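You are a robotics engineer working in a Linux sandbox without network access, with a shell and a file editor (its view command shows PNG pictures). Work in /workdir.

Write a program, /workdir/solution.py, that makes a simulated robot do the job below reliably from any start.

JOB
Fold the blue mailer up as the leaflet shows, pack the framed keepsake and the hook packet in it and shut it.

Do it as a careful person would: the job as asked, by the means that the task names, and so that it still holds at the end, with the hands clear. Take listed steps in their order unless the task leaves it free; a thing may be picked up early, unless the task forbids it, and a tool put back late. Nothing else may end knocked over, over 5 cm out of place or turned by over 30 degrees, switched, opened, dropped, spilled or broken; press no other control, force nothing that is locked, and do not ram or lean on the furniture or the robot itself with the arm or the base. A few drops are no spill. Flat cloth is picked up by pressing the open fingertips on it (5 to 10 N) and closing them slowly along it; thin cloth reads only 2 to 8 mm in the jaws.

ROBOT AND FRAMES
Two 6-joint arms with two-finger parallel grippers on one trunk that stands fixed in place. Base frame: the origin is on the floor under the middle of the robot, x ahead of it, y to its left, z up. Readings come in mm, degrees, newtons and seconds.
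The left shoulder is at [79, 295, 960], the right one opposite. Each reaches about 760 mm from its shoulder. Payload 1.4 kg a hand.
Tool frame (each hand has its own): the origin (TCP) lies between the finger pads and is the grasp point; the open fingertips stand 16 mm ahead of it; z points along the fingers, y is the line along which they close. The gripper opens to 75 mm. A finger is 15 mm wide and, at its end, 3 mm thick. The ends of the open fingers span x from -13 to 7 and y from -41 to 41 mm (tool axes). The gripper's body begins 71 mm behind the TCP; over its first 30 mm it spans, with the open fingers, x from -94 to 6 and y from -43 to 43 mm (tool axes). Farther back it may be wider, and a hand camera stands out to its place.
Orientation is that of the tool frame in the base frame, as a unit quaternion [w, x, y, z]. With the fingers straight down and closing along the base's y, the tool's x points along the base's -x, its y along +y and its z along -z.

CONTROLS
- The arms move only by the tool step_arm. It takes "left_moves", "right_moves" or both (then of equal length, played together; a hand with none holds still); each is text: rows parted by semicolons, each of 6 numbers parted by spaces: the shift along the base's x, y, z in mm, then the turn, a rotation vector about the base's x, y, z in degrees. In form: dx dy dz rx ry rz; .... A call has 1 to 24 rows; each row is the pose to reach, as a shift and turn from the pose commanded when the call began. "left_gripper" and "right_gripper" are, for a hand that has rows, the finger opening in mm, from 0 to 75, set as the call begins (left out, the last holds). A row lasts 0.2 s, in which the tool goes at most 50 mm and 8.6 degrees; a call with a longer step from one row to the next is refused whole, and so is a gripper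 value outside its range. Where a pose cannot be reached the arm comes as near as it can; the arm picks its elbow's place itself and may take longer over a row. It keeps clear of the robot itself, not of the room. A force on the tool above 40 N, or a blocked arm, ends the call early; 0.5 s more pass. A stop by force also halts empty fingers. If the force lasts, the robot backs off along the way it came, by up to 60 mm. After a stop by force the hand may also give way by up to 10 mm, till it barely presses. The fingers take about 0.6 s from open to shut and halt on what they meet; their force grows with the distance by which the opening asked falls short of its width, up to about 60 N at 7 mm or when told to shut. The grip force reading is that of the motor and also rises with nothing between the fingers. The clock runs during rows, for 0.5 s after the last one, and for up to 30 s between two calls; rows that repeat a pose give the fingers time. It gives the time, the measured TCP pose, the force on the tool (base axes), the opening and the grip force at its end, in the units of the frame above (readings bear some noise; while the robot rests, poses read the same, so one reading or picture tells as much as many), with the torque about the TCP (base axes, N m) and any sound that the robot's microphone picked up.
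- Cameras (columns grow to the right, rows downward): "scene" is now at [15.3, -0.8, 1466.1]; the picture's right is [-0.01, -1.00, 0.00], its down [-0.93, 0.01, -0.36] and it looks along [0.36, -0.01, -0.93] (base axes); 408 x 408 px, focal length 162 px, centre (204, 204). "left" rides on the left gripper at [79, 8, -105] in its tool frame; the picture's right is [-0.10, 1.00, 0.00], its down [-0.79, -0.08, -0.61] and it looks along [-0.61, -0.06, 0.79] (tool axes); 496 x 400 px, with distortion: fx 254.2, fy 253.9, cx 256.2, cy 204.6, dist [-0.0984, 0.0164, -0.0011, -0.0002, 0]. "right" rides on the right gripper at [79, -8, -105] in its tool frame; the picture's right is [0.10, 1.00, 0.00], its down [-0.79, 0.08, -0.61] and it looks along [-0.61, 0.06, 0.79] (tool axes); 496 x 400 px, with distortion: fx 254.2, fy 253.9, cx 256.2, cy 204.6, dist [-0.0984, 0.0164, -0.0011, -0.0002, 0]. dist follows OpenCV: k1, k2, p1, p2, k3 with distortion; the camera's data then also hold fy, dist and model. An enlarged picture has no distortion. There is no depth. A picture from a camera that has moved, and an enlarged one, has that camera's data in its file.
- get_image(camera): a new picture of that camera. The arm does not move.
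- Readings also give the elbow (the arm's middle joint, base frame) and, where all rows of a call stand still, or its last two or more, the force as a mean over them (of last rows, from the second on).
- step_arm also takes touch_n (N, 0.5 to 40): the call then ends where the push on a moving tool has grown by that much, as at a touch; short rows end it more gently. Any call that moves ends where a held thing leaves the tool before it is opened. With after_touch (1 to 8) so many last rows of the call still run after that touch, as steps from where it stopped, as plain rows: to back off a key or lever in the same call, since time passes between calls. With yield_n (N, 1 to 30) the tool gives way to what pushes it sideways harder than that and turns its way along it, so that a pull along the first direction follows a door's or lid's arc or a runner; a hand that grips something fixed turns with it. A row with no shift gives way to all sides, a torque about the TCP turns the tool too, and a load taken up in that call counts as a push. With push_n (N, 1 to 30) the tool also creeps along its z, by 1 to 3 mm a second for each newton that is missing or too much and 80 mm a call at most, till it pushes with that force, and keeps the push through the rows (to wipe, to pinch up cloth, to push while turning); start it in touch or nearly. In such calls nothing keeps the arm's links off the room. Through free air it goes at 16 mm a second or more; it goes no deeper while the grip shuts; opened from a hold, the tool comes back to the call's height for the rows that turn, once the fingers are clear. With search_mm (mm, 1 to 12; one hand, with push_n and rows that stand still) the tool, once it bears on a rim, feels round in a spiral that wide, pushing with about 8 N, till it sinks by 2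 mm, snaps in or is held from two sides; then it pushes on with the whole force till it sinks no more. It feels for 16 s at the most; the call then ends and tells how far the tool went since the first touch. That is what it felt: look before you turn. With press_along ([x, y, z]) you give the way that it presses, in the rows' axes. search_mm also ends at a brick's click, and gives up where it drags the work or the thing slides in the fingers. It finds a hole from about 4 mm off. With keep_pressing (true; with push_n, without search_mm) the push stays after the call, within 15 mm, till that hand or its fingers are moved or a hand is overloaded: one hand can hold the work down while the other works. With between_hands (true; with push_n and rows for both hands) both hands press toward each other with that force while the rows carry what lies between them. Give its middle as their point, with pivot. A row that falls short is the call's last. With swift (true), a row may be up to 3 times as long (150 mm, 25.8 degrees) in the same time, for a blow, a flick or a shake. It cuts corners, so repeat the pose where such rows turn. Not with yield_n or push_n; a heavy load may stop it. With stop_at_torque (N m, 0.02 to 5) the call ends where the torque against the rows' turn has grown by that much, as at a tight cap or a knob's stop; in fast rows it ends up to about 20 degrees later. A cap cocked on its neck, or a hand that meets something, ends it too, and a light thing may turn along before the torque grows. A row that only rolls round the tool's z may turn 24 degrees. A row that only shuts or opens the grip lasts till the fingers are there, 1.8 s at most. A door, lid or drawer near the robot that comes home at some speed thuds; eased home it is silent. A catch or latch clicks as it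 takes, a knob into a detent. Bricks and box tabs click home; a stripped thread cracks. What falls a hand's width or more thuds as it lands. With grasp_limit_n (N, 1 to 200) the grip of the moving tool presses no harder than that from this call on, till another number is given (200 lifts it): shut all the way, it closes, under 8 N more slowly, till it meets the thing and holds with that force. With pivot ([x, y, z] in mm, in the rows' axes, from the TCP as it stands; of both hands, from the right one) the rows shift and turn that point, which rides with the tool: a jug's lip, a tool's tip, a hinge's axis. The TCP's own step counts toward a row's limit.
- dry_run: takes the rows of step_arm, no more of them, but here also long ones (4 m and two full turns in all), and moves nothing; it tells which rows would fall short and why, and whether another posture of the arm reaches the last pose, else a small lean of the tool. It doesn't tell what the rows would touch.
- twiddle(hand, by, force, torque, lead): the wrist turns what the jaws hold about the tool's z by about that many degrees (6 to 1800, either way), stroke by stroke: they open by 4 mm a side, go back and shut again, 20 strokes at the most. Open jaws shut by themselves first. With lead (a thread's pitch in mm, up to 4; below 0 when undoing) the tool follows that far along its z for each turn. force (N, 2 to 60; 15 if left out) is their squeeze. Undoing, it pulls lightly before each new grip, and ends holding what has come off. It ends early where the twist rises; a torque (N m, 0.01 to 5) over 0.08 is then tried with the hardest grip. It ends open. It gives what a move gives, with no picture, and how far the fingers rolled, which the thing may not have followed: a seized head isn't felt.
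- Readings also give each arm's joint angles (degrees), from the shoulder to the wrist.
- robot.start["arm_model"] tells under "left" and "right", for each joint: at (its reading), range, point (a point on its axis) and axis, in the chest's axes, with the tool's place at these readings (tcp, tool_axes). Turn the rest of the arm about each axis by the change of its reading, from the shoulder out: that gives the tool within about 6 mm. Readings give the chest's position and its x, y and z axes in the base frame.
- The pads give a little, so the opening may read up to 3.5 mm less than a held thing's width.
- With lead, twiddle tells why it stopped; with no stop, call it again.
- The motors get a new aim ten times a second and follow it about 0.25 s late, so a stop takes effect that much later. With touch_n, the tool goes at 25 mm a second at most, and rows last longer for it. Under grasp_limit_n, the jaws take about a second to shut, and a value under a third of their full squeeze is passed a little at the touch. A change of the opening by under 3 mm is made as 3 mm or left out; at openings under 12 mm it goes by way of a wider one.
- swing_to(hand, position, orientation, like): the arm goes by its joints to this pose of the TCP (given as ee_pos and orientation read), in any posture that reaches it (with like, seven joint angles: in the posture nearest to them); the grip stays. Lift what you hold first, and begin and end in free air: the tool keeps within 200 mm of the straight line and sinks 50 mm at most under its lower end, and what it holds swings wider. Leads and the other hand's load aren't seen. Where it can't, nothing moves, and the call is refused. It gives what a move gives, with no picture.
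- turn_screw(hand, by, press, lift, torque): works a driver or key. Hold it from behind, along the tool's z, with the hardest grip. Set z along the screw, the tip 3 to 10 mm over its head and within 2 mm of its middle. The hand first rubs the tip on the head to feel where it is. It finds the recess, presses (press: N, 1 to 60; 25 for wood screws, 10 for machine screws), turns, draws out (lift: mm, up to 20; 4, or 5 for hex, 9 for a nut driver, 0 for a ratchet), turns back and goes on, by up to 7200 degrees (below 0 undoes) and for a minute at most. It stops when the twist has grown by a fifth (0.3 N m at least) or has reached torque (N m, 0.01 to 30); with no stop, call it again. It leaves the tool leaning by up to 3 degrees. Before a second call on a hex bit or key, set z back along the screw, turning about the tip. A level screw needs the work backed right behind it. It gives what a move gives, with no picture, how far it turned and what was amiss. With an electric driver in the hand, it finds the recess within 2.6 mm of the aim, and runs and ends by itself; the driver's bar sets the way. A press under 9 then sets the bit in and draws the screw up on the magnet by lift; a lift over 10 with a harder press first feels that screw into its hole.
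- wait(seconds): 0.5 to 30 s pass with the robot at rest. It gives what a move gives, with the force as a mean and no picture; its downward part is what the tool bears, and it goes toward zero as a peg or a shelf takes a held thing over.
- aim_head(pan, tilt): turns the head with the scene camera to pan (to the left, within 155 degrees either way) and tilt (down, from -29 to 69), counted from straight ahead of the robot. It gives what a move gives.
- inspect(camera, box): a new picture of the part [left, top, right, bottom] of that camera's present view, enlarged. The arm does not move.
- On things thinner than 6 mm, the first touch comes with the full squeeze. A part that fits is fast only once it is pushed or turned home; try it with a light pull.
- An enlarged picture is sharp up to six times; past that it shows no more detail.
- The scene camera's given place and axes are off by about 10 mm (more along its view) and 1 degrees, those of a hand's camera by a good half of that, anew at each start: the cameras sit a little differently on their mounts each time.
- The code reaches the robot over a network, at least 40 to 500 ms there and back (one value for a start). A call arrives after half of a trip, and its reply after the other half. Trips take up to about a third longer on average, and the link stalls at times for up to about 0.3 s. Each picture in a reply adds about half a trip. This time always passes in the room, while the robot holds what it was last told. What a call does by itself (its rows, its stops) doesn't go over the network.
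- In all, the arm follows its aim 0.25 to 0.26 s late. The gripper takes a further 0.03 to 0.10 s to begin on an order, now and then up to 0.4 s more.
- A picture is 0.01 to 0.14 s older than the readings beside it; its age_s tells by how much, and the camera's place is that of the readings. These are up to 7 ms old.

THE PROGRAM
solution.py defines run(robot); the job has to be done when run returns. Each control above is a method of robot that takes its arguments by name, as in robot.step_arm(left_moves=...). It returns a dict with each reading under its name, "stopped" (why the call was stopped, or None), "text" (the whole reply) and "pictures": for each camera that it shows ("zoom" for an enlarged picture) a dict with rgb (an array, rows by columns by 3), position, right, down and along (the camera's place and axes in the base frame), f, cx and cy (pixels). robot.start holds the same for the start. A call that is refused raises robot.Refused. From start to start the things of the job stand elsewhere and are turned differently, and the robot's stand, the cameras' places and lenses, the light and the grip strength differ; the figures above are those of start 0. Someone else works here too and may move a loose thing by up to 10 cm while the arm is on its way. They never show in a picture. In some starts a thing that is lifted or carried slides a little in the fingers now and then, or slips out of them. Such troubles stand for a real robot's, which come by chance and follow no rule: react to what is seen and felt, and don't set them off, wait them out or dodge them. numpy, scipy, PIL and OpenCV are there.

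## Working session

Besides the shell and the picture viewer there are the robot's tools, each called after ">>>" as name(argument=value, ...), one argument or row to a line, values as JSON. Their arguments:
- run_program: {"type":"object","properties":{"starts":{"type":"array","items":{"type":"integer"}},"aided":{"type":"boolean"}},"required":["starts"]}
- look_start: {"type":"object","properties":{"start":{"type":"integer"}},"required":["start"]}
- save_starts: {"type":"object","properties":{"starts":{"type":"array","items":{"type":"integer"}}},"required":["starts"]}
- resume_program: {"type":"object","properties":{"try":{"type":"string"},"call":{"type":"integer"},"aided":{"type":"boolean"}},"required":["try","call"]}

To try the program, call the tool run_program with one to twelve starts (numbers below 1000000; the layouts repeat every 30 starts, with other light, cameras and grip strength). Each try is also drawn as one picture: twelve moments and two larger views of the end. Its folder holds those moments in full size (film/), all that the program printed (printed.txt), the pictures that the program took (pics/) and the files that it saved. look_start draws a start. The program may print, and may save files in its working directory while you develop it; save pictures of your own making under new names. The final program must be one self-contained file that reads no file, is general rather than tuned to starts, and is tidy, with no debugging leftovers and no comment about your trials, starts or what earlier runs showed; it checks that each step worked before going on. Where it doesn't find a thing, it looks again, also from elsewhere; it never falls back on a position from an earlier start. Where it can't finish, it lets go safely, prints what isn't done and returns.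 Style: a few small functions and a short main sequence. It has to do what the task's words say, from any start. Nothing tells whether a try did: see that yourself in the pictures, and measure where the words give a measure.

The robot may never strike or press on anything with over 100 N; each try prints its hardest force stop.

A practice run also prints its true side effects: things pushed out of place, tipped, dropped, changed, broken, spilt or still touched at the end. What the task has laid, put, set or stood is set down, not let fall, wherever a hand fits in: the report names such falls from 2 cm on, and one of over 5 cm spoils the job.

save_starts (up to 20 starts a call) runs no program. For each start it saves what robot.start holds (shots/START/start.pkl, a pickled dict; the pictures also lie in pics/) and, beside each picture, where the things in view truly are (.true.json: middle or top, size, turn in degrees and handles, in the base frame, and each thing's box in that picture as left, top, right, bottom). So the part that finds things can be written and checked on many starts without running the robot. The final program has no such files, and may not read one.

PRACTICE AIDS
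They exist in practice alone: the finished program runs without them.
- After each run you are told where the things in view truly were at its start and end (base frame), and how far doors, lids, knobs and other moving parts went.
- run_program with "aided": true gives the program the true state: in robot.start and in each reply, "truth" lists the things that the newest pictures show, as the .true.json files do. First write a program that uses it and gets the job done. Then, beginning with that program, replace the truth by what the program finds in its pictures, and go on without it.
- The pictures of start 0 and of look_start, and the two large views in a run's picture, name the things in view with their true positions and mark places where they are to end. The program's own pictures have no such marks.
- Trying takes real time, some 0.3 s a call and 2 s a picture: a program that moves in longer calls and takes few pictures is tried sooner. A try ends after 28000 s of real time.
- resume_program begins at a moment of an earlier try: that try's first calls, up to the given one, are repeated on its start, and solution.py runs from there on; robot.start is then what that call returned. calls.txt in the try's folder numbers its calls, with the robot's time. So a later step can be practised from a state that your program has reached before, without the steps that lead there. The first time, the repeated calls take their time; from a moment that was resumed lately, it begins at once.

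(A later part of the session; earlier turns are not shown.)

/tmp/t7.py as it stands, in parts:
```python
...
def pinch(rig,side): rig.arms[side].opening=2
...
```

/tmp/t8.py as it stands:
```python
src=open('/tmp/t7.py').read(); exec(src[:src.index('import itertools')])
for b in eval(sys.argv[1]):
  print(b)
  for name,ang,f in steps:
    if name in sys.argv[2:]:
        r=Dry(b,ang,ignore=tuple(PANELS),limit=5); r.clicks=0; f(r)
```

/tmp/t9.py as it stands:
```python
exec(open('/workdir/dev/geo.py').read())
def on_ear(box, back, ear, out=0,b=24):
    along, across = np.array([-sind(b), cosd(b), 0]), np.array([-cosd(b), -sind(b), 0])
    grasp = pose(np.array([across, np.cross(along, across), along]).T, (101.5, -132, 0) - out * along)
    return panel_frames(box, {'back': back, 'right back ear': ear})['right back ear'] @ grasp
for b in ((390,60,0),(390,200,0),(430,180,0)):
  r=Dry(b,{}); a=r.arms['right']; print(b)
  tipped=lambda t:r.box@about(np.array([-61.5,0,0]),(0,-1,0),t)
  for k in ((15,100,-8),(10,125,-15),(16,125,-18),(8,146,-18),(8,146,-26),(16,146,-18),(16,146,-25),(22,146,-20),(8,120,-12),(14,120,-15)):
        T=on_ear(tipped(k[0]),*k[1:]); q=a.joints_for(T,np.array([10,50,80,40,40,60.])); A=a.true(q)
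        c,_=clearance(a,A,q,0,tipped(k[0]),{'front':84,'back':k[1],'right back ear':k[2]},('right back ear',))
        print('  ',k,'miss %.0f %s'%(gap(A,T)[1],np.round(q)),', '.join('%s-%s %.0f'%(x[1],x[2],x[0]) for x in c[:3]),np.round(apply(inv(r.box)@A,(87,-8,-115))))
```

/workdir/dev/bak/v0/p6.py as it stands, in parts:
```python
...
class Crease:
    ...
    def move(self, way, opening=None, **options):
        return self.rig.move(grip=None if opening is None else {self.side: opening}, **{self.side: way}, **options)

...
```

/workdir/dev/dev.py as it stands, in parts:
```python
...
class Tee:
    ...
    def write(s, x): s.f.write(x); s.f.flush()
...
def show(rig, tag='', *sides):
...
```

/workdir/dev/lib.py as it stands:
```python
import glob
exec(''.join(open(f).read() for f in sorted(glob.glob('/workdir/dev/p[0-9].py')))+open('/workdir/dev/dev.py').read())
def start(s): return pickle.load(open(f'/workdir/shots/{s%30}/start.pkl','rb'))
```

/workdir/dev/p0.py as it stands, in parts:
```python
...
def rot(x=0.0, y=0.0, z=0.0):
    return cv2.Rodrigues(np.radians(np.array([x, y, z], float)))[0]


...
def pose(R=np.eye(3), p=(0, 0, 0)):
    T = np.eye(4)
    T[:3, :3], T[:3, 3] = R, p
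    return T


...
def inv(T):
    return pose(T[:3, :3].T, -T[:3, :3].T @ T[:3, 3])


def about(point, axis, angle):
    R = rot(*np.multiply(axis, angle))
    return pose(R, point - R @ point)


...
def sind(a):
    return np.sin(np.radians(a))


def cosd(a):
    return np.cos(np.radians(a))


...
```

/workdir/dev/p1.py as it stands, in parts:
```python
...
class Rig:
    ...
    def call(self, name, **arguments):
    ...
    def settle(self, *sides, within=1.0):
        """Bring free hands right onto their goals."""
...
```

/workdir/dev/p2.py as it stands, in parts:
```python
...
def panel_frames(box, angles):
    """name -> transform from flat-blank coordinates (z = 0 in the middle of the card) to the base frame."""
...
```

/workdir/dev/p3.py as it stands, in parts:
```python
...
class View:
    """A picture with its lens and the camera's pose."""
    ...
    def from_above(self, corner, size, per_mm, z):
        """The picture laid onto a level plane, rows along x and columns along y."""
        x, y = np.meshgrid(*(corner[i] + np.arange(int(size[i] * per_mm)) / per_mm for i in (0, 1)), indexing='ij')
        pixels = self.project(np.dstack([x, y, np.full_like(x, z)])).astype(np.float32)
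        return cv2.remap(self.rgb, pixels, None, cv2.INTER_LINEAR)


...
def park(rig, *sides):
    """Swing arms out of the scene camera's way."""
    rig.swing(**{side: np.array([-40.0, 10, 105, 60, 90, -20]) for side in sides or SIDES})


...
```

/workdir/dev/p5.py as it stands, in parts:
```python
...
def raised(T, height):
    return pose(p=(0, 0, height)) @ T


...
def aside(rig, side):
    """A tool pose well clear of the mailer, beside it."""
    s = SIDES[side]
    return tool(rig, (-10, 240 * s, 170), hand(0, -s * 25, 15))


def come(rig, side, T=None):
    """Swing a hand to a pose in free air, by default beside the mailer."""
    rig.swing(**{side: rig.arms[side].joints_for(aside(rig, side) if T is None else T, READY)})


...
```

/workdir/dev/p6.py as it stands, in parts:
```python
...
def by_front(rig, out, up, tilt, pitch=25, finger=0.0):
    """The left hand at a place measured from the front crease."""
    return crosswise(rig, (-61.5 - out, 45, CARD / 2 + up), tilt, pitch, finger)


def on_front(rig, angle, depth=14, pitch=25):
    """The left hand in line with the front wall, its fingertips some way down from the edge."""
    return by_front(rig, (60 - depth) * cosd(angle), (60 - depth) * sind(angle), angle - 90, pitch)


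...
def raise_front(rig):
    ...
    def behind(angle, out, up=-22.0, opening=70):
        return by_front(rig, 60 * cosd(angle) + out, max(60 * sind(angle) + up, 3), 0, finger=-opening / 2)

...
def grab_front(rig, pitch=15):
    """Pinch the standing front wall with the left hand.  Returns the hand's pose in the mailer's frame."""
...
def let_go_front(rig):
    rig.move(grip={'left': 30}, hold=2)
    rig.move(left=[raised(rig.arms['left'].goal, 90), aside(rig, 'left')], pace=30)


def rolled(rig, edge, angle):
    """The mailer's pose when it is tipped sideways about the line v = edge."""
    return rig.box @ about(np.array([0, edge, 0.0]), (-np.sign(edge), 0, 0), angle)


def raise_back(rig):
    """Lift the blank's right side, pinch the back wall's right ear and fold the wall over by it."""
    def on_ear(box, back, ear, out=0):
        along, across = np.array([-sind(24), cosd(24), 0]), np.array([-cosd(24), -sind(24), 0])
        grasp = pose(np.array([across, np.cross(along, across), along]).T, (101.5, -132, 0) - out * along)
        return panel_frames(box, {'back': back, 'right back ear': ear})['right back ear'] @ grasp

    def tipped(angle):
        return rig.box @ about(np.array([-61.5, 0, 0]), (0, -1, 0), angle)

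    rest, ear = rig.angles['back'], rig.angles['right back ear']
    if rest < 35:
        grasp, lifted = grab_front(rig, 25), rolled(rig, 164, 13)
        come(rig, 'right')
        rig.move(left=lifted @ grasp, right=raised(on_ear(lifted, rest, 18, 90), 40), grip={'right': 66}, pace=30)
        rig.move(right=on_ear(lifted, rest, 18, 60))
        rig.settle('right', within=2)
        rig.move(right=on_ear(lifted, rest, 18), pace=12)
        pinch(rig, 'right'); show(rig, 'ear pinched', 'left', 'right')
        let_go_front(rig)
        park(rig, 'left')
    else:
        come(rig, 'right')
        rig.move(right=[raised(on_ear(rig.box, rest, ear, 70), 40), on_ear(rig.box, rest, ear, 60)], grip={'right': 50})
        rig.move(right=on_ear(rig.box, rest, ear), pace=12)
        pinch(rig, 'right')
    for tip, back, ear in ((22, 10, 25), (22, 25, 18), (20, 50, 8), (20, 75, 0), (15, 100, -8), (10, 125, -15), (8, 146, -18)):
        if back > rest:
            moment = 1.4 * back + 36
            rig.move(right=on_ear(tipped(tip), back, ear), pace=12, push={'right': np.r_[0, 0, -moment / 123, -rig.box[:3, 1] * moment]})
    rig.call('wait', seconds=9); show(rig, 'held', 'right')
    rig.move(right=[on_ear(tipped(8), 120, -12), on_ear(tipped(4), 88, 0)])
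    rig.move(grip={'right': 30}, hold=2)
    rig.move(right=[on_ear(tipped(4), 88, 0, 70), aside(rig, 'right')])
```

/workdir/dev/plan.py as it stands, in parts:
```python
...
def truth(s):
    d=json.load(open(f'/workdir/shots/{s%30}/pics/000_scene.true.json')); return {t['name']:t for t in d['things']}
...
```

```bash
cd /workdir/dev; sed -i 's/np.array(\[10,50,80,40,40,60.\])/np.array([20,40,110,-10,40,-70.])/; s/((390,60,0),(390,200,0),(430,180,0))/((390,60,0),(430,180,0))/' /tmp/t9.py; python3 /tmp/t9.py
```

```text
(390, 60, 0)
   (15, 100, -8) miss 0 [ 15.  33. 123. -12.  31. -78.] finger-rw 1, tip-rw 8, tip-B 13 [  83. -270.   53.]
   (10, 125, -15) miss 0 [ 18.  33. 132. -27.  36. -94.] finger-rw 2, tip-rw 8, tip-B 13 [  91. -264.   65.]
   (16, 125, -18) miss 0 [  19.   30.  135.  -27.   39. -100.] finger-rw 2, tip-rw 8, tip-B 13 [  89. -262.   87.]
   (8, 146, -18) miss 0 [  20.   39.  142.  -53.   43. -103.] finger-rw 2, tip-rw 8, tip-B 13 [  80. -262.   76.]
   (8, 146, -26) miss 0 [  21.   33.  138.  -34.   46. -112.] finger-rw 4, tip-rw 9, tip-B 13 [  90. -251.   96.]
   (16, 146, -18) miss 0 [  21.   40.  147.  -64.   45. -105.] finger-rw 2, tip-rw 8, tip-B 13 [  68. -262.   95.]
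   (16, 146, -25) miss 0 [  22.   33.  145.  -47.   48. -113.] finger-rw 4, tip-rw 9, tip-B 13 [  74. -253.  114.]
   (22, 146, -20) miss 0 [  23.   39.  150.  -68.   48. -109.] finger-rw 3, tip-rw 8, tip-B 13 [  59. -259.  114.]
   (8, 120, -12) miss 0 [ 17.  35. 129. -24.  34. -88.] finger-rw 1, tip-rw 8, tip-B 13 [  90. -267.   51.]
   (14, 120, -15) miss 0 [ 17.  31. 132. -24.  36. -94.] finger-rw 2, tip-rw 8, tip-B 13 [  90. -264.   73.]
(430, 180, 0)
   (15, 100, -8) miss 0 [ 29.  45. 103. -19.  40. -61.] finger-rw 1, tip-rw 8, tip-B 13 [  83. -270.   53.]
   (10, 125, -15) miss 0 [ 32.  45. 111. -28.  46. -79.] finger-rw 2, tip-rw 8, tip-B 13 [  91. -264.   65.]
   (16, 125, -18) miss 0 [ 33.  42. 114. -28.  49. -85.] finger-rw 2, tip-rw 8, tip-B 13 [  89. -262.   87.]
   (8, 146, -18) miss 0 [ 35.  47. 120. -47.  55. -91.] finger-rw 2, tip-rw 8, tip-B 13 [  80. -262.   76.]
   (8, 146, -26) miss 0 [ 35.  44. 115. -30.  56. -99.] finger-rw 4, tip-rw 9, tip-B 13 [  90. -251.   96.]
   (16, 146, -18) miss 0 [ 36.  47. 124. -55.  58. -95.] finger-rw 2, tip-rw 8, tip-B 13 [  68. -262.   95.]
   (16, 146, -25) miss 0 [  37.   43.  121.  -41.   60. -102.] finger-rw 4, tip-rw 9, tip-B 13 [  74. -253.  114.]
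   (22, 146, -20) miss 0 [  38.   46.  127.  -57.   62. -100.] finger-rw 3, tip-rw 8, tip-B 13 [  59. -259.  114.]
   (8, 120, -12) miss 0 [ 31.  46. 109. -27.  44. -72.] finger-rw 1, tip-rw 8, tip-B 13 [  90. -267.   51.]
   (14, 120, -15) miss 0 [ 32.  43. 111. -26.  46. -79.] finger-rw 2, tip-rw 8, tip-B 13 [  90. -264.   73.]
```

```bash
cd /workdir/dev; python3 - <<'E'
s=open('p6.py').read()
s=s[:s.index('def raise_back')]+'''def raise_back(rig):
    """Lift the blank's right side, pinch the back wall's right ear and fold the wall over by it."""
    def on_ear(box, back, ear, out=0, slant=24):
        along, across = np.array([-sind(slant), cosd(slant), 0]), np.array([-cosd(slant), -sind(slant), 0])
        grasp = pose(np.array([across, np.cross(along, across), along]).T, (101.5, -132, 0) - out * along)
        return panel_frames(box, {'back': back, 'right back ear': ear})['right back ear'] @ grasp

    def tipped(angle, turn=0):
        return rig.box @ pose(rot(z=turn)) @ about(np.array([-61.5, 0, 0]), (0, -1, 0), angle)

    rest = rig.angles['back']
    turn, ear = np.interp(rest, (0, 50), (-9, 0)), np.interp(rest, (0, 50), (18, 0))
    grasp, lifted = grab_front(rig, 25), tipped(0, turn) @ inv(rig.box) @ rolled(rig, 164, 13)
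    come(rig, 'right')
    rig.move(left=lifted @ grasp, right=raised(on_ear(lifted, rest, ear, 90), 40), grip={'right': 66}, pace=30)
    rig.move(right=on_ear(lifted, rest, ear, 60))
    rig.settle('right', within=2)
    rig.move(right=on_ear(lifted, rest, ear), pace=12)
    pinch(rig, 'right'); show(rig, 'ear pinched', 'left', 'right')
    let_go_front(rig)
    park(rig, 'left')
    stages = ((22, -8, 10, 25), (22, -5, 25, 18), (20, -2, 50, 8), (20, 0, 75, 0), (16, 0, 100, -8), (11, 0, 125, -15), (8, 0, 146, -18))
    for tip, turn, back, ear in stages:
        if back > rest:
            load = (1.4 * back + 36) * np.r_[0, 0, -1 / 123, -rig.box[:3, 1]]
            rig.move(right=on_ear(tipped(tip, turn), back, ear), push={'right': load}, pace=12)
    rig.call('wait', seconds=9); show(rig, 'held', 'right')
    rig.move(right=on_ear(tipped(5), 124, -17))
    rig.move(grip={'right': 60}, hold=1); show(rig, 'opened', 'right')
    rig.move(right=[on_ear(rig.box, 88, -4, out, 36) for out in (25, 85)] + [aside(rig, 'right')])
'''
s=s.replace("return by_front(rig, 60 * cosd(angle) + out, max(60 * sind(angle) + up, 3), 0, finger=-opening / 2)","return by_front(rig, 60 * cosd(angle) + out, max(60 * sind(angle) + up, 3), 0, 42, -opening / 2)")
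s=s.replace("def on_front(rig, angle, depth=14, pitch=25)","def on_front(rig, angle, depth=14, pitch=42)")
open('p6.py','w').write(s)
E
python3 /tmp/t8.py "((390,70,0),(430,190,0))" front back
```

```text
(390, 70, 0)
  raise_front:10  l.finger-other -5 
  raise_front:21 miss 0mm 8deg  [ 12  68  63  85  37 -70]
  raise_front:22 miss 0mm 4deg  [ 21  13 140   5  53 -63]
  raise_back:5 miss 0mm 8deg  [ 18  12 133  20  54 -77] [ 2 66 39 85 30 -4]
  raise_back:6 miss 0mm 7deg  [ 6 76 33 85 30 -5]
(430, 190, 0)
  hold_down:4 miss 0mm 8deg  [48 83 14 58 95 13]
  raise_front:10  l.finger-other -2 
  let_up:16 miss 0mm 8deg  [48 72 14 65 95 12]
  raise_front:20 miss 0mm 5deg  [ -3  60  69  85  49 -88]
  raise_front:21 miss 0mm 19deg  [ -4  65  64  85  48 -77]
  raise_front:22 miss 0mm 16deg  [ -4  20 127  31  48 -96]
  raise_back:5 miss 0mm 11deg  [  -6   21  120   43   52 -107] [14 80 14 69 27 26]
  raise_back:6 miss 0mm 10deg  [17 86 14 63 28 27]
  raise_back:7 miss 0mm 8deg  [22 89 14 54 29 35]
  raise_back:11 miss 0mm 6deg  [25 61 65 22 39 15]
```

```bash
cd /workdir/runs; for r in 028 031 032; do echo "## $r"; cut -c1-150 ${r}_start6/out.txt | grep -v "^ *NOTE" | head -42; done; python3 -c "
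import cv2; print(cv2.imread('039_start6/s3.png').shape)"; sed -n 1,5p 039_start6/printed.txt | cut -c1-200; tail -12 039_start6/printed.txt | cut -c1-300
```

```text
## 028
#143 held | F=82 B=74 lbe=-6 rbe=147 | r [ 38.4 -60.2  26. ] e[3.3 5.5 8.8] F[-3 -3  3] o0 p[1 1 0]
#144 after | F=82 B=74 lbe=-6 rbe=87
#150 held | F=78 B=74 lbe=-6 rfe=146 rbe=87 | r [-42.1 -66.6  18. ] e[-6.4 -0.9 -0.1] F[-3 -3  3] o0 p[-1  1  0]
#151 after | F=78 B=74 lbe=-6 rfe=87 rbe=87
#166 held | F=78 B=74 lbe=140 rfe=87 rbe=87 | l [40.  66.6 21.8] e[4.9 0.8 4.5] F[-4  2  4] o0 p[ 1 -1  0]
#167 after | F=78 B=74 lbe=83 rfe=87 rbe=87
#173 held | F=78 B=74 lfe=147 lbe=83 rfe=87 rbe=87 | l [-39.9  67.4  17. ] e[-4.3  1.7 -1.1] F[0 2 2] o0 p[-1 -1  0]
#174 after | F=78 B=74 lfe=87 lbe=83 rfe=87 rbe=87
checkpoint 179
#187 held | d(-1 -27 0) tilt 45 z 74 F=78 B=74 lfe=87 lbe=83 rfe=86 rbe=86 ro=45 | l [-69.9 -34.6 125.3] e[-0.2  1.1  1.3] F[-4  9  3] o2 p[ 0  0 -2]
#190 held | d(1 30 0) tilt 45 z 74 F=78 B=74 lfe=86 lbe=82 lo=45 rfe=86 rbe=86 ro=22 | l [-68.6  80.1  78.4] e[ 1.2 -1.1 -0. ] F[-1  0  8] o2 p[ 0  0 
#193  | d(2 2 0) F=78 B=74 lfe=86 lbe=82 lo=22 rfe=86 rbe=86? ro=22?
checkpoint 193
#204 nudged | F=78 B=90 lfe=86 lbe=82 lo=21 rfe=86 rbe=86 ro=22 | r [ 70.3 -89.   35.9] e[ 0.3 -3.1 -5.6] F[ 8 -1 -5] o0 p[-1  0  0]
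#208 nudged | F=84 B=84 lfe=86 lbe=82 lo=21 rfe=86 rbe=86 ro=22 | r [-67.7 -86.3  40. ] e[-3.7 -0.3 -2. ] F[-4 -3  3] o0 p[1 0 0]
#209  | F=83 B=84 lfe=86 lbe=82 lo=21 rfe=86 rbe=86? ro=22?
checkpoint 209
#211 . | F=83 B=84 lfe=86 lbe=82 lo=21 rfe=86 rbe=86? ro=22? | r [ -14.2 -260.8   64. ] e[-8.2  1.2 -6. ] F[0 0 2] o0
#212 . | F=83 B=84 lfe=86 lbe=82 lo=21 rfe=86 rbe=86 ro=22 | r [ -10.8 -216.7   16.6] e[-4.8  0.3 -1.4] F[ 0 -1  4] o0
#213 . | F=83 B=84 lfe=86 lbe=82 lo=21 rfe=87 rbe=87 ro=78 rr=6 ri=5 | r [  -9.3 -120.   106.8] e[-3.3 -2.8 -5.2] F[-3 -4  2] o0
#214 . | F=83 B=84 lfe=86 lbe=82 lo=21 rfe=88 rbe=88 ro=81 rr=6 ri=5 | r [  -8.8 -121.6  101.1] e[-2.8  0.6 -2.3] F[0 0 3] o20
#215 . | F=83 B=84 lfe=86 lbe=82 lo=21 rfe=88 rbe=88 ro=80 rr=6 ri=5 | r [  -9.2 -127.4   90.7] e[-3.2 -0.2 -4.1] F[0 1 4] o40
#216 . | F=83 B=84 lfe=86 lbe=82 lo=21 rfe=88 rbe=88 ro=81 rr=6 ri=5 | r [  -9.5 -132.1   82.5] e[-3.5  0.6 -2.7] F[0 0 4] o62
#217 . | F=83 B=84 lfe=86 lbe=82 lo=21 rfe=90 rbe=90 ro=90 rr=13 ri=11 | r [  -5.9 -102.    75.8] e[ 0.1 -3.1 -2.8] F[-3 -5  5] o65
#218 . | F=83 B=84 lfe=86 lbe=82 lo=21 rfe=93 rbe=94 ro=91 rr=47 ri=13 | r [ -6.2 -89.3  67.8] e[-0.2 -3.4 -1.3] F[-1 -3 -2] o62
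#219 . | F=83 B=84 lfe=86 lbe=82 lo=21 rfe=94 rbe=94 ro=91 rr=76 ri=11 | r [ -4.  -79.4  59.7] e[2.  0.1 2.9] F[-4 -5  3] o58
#220 . | F=84 B=84 lfe=86 lbe=82 lo=21 rfe=93 rbe=90 ro=90 rr=88 ri=20 | r [ -2.5 -77.4  49.2] e[3.5 1.9 5.8] F[-4 -5  4] o52
#221 . | F=85 B=85 lfe=86 lbe=82 lo=21 rfe=92 rbe=90 ro=90 rr=90 ri=44 | r [ -0.7 -82.6  36.3] e[5.3 2.2 7.1] F[-2 -3  4] o40
   STOP 222 stopped in row 3 (right hand): the held thing left the tool; the commanded pose is now the measured one
#224 . | F=85 B=85 lfe=86 lbe=82 lo=21 rfe=92 rbe=90 ro=90 rr=93 ri=62 | r [  0.4 -90.4  30.2] e[-0.1  0.1  0. ] F[ 0 -1  2] o27
#225 . | d(2 8 0) F=84 B=84 lfe=86 lbe=82 lo=21 rfe=90 rbe=90 ro=90 rr=68 ri=112 | r [  1.9 -90.6  28. ] e[ 7.9  9.4 13. ] F[1 1 9] o9
#226 . | d(-1 -4 1) F=84 B=84 lfe=86 lbe=82 lo=20 rfe=89 rbe=89 ro=89 rr=73 ri=89 | r [ -2.3 -95.2  18.9] e[3.7 4.8 3.9] F[0 0 4] o26
#227 . | d(-7 -8 0) F=83 B=83 lfe=86 lbe=82 lo=20 rfe=87 rbe=89? ro=89? rr=53 ri=89? | r [  -7.7 -239.   167.8] e[ 2.3  1.  -2.2] F[ 0  0 -3] o26
232
real 324 s
## 031
#224 . | F=84 B=85 lfe=86 lbe=82 lo=21 rfe=90 rbe=90 ro=90 rr=70 ri=104 | r [ -2.5 -95.6  24.9] e[ 3.5  4.4 -0.1] F[ 4  3 -2] o14
#225 . | F=84 B=84 lfe=86 lbe=82 lo=21 rfe=90 rbe=90 ro=90 rr=70 ri=109 | r [ -1.8 -97.2  25.1] e[4.2 2.8 0.1] F[2 1 0] o10
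8.1
#226 . | F=84 B=84 lfe=86 lbe=82 lo=21 rfe=90 rbe=90 ro=90 rr=70 ri=110 | r [ -3.3 -98.6  23.3] e[2.7 1.4 1.3] F[ 0 -1 11] o9 p[ 0  0 -8]
#227 . | F=86 B=86 lfe=86 lbe=82 lo=21 rfe=90 rbe=90 ro=90 rr=81 ri=100 | r [ -4.5 -98.3  20.8] e[1.5 1.7 0.8] F[ 0 -1 18] o9 p[  0   0 -14]
#228 . | F=87 B=87 lfe=86 lbe=82 lo=21 rfe=90 rbe=90 ro=90 rr=81 ri=99 | r [  -6.2 -100.4   11.4] e[-0.2 -0.4 -6.6] F[ 1 -1 20] o10 p[  0   0 -19]
#229 . | F=87 B=87 lfe=86 lbe=82 lo=21 rfe=90 rbe=90 ro=90 rr=81 ri=99 | r [ -2.9 -97.4  14. ] e[ 3.1  2.6 -6. ] F[-1 -1 -6] o9
#230 . | F=87 B=87 lfe=86 lbe=82 lo=21 rfe=90 rbe=90 ro=90 rr=81 ri=99 | r [ -1.8 -98.8  13.7] e[ 4.2  1.2 -6.3] F[0 0 0] o26
#231 . | F=88 B=88 lfe=86 lbe=82 lo=21 rfe=90 rbe=90? ro=90 rr=81? ri=99 | r [  -9.6 -238.7  167.8] e[ 0.4  1.3 -2.2] F[ 0  1 -3] o26
#232  | F=88 B=88 lfe=86 lbe=82 lo=21 rfe=90 rbe=90? ro=90 rr=81? ri=99
232
real 27 s
## 032
   STOP 253 stopped in row 3 (left hand): the held thing left the tool; the commanded pose is now the measured one
left side True
#274  | F=89 B=89 lfe=90 lbe=90? lo=90 lr=81? li=98 rfe=90 rbe=90 ro=90 rr=80 ri=99
#279  | F=89? B=89? lfe=90 lbe=90 lo=90 lr=81 li=98 rfe=90? rbe=90? ro=90? rr=80? ri=99?
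checkpoint 279
#287 gripped |  | r [   4.  -400.1   13.4] e[1.2 0.  1.4] F[ 0 -1  3] o58
#295 down |  | r [ 3.  35.   9.4] e[-1.   3.   2.6] F[ 0 -1  2] o58
[12.5 25.3 11. ] 91.0
#306 gripped |  | r [  75.2 -324.9   11.6] e[-0.4  0.1 -0.4] F[-1 -1  2] o48
#314 down |  | r [  2.  -38.6   8.2] e[-0.   0.4  1.4] F[0 0 2] o43
[  0.5 -46.1  11. ] 179.0
#318  | F=89? B=89? lfe=90 lbe=90 lo=90 lr=81 li=98 rfe=90? rbe=90? ro=90? rr=80? ri=99?
checkpoint 318
#319 . |  | r [ -81.3 -567.7  175.1] e[-0.2 -0.6 -0.2] F[0 0 2] o50
#321 . |  | r [ -80.6 -568.   174.4] e[ 0.4 -1.  -0.8] F[1 1 2] o50
#323 . |  | r [ -80.5 -568.   174.4] e[ 0.5 -1.  -0.8] F[1 1 2] o50
#324 . |  | r [ -80.6 -568.   174.4] e[ 0.4 -1.  -0.8] F[ 1 -1  2] o50
#325 . |  | r [ -80.5 -568.   174.4] e[ 0.5 -1.  -0.8] F[ 1 -1  2] o50
#326 . |  | r [ -80.6 -568.   174.4] e[ 0.4 -1.  -0.8] F[0 1 2] o50
#328 . |  | r [  62.5 -136.5  126.4] e[-1.   0.4  1. ] F[ 0 -1  2] o50
#329 . | d(-2 5 0) rw=74 | r [  7.4 -94.2 125.2] e[10.7 -4.8 -1.1] F[-4 -6  2] o50 p[0 2 0]
#330 . | d(-2 5 0) rw=105 | r [  9.8 -80.  123. ] e[ 3.1 -4.5 -3.2] F[-6 -5  1] o39 p[0 2 0]
#331 . | d(-2 5 0) rw=129 | r [ 17.2 -69.3 124.8] e[ 0.8 -2.7 -1.3] F[-6 -5  0] o33 p[0 2 0]
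#332 . | d(-2 5 0) rw=142 | r [ 23.7 -60.4 124.3] e[-5.5 -0.8 -1.7] F[-6 -4  0] o24 p[0 2 0]
#333 held | d(-2 5 0)  | r [ 24.2 -60.1 124.5] e[-5.  -0.5 -1.5] F[-6 -4  0] o24 p[0 2 0] | l [ 61.6  29.3 167.8] e[-2.2  4.3 -1.1] F[ 4 -1  3] o2
#334 . | d(11 4 1) rw=86 | r [  -8.9 -106.8  126.4] e[ 1.9 -2.8  0.1] F[ 5  3 -2] o62
#335 . | d(11 4 1)  | r [  -7.6 -196.2  126. ] e[ 3.2 -2.3 -0.3] F[-5  1  0] o62
#336 . | d(11 4 1)  | r [  -9.6 -196.3  125.8] e[ 1.2 -2.3 -0.5] F[-5  2  1] o62
#337 . | d(11 4 1)  | r [  -9.6 -196.3  125.8] e[ 1.2 -2.3 -0.5] F[-5  1  1] o62
#339  | F=89? B=90? lfe=90 lbe=90 lo=90 lr=81 li=98 rfe=90? rbe=90? ro=90? rr=80? ri=99? rw=86?
#354 held | d(3 -2 0) T=2 lw=140 | l [ 23.1  61.6 122.2] e[-4.1  2.  -3.4] F[-7  0  0] o24 p[ 0 -2  0] | r [ 61.5 -28.8 166.2] e[ 0.5 -3.8 -2.7] F[-3 
#361  | F=89? B=90? lfe=90 lbe=90 lo=90 lr=81 li=98 lw=84 rfe=90? rbe=90? ro=90? rr=80? ri=99? rw=86?
checkpoint 361
#363 . |  | l [-150.   422.8  166.3] e[ 2.2 -0.9 -2.8] F[4 3 1] o0
#365 . |  | l [-150.   422.8  166.3] e[ 2.2 -0.9 -2.8] F[4 3 1] o0
#366 . |  | l [-150.   422.8  166.3] e[ 2.2 -0.9 -2.8] F[4 3 1] o0
#367 . |  | l [-150.   422.8  166.3] e[ 2.2 -0.9 -2.8] F[5 3 1] o0
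#368 . |  | l [-150.   422.8  166.3] e[ 2.2 -0.9 -2.8] F[4 3 1] o0
#369 . |  | l [-150.   422.8  166.3] e[ 2.2 -0.9 -2.8] F[4 3 2] o0
#371 . |  | l [ 92.1   0.9 208.7] e[-3.8  0.9 -1.1] F[-7  4 -2] o0
#372 . | B=91 L=51 T=4 lw=88 rw=89 | l [-47.2  -1.6 151.2] e[12.6 -1.6  4.5] F[ 6 -3  1] o0
#373 . | L=83 | l [-75.6  -4.8  79.2] e[ 9.8 -4.8  6.8] F[1 1 4] o0
(408, 408, 3)
```

```bash
cd /workdir/dev; cat > /tmp/s2.py <<'E'
exec(open('/workdir/dev/plan.py').read().split("if __name__")[0])
np.set_printoptions(precision=2)
ims=[]
for s in range(30):
    st=start(s); v=View(st['pictures']['scene']); tr=truth(s)
    k,p=tr['framed keepsake'],tr['hook packet']; c=(np.array(k['centre'])+p['centre'])/2
    im=v.from_above(c[:2]-160,(320,320),0.5,755).astype(np.float32)
    tab=np.median(np.vstack([im[-12:].reshape(-1,3),im[:12].reshape(-1,3),im[:,:12].reshape(-1,3)]),0)
    n=im/tab
    ims.append(np.clip(n[::-1,::-1,::-1]*200,0,255).astype(np.uint8))
    if s%5==0: print(s,tab)
cv2.imwrite('/tmp/m.png',np.vstack([np.hstack(ims[i:i+10]) for i in range(0,30,10)]))
E
python3 /tmp/s2.py; ls /workdir/runs/032_start6/pics | head -30;  ls /workdir/runs/032_start6/pics | wc -l
```

```text
0 [127. 125. 102.]
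5 [132. 130. 112.]
10 [119. 128. 117.]
15 [145. 145. 127.]
20 [156. 141. 111.]
25 [131. 130. 107.]
283_zoom.json
283_zoom.png
333_zoom.json
333_zoom.png
374_zoom.json
374_zoom.png
396_zoom.json
396_zoom.png
420_zoom.json
420_zoom.png
448_zoom.json
448_zoom.png
12
```

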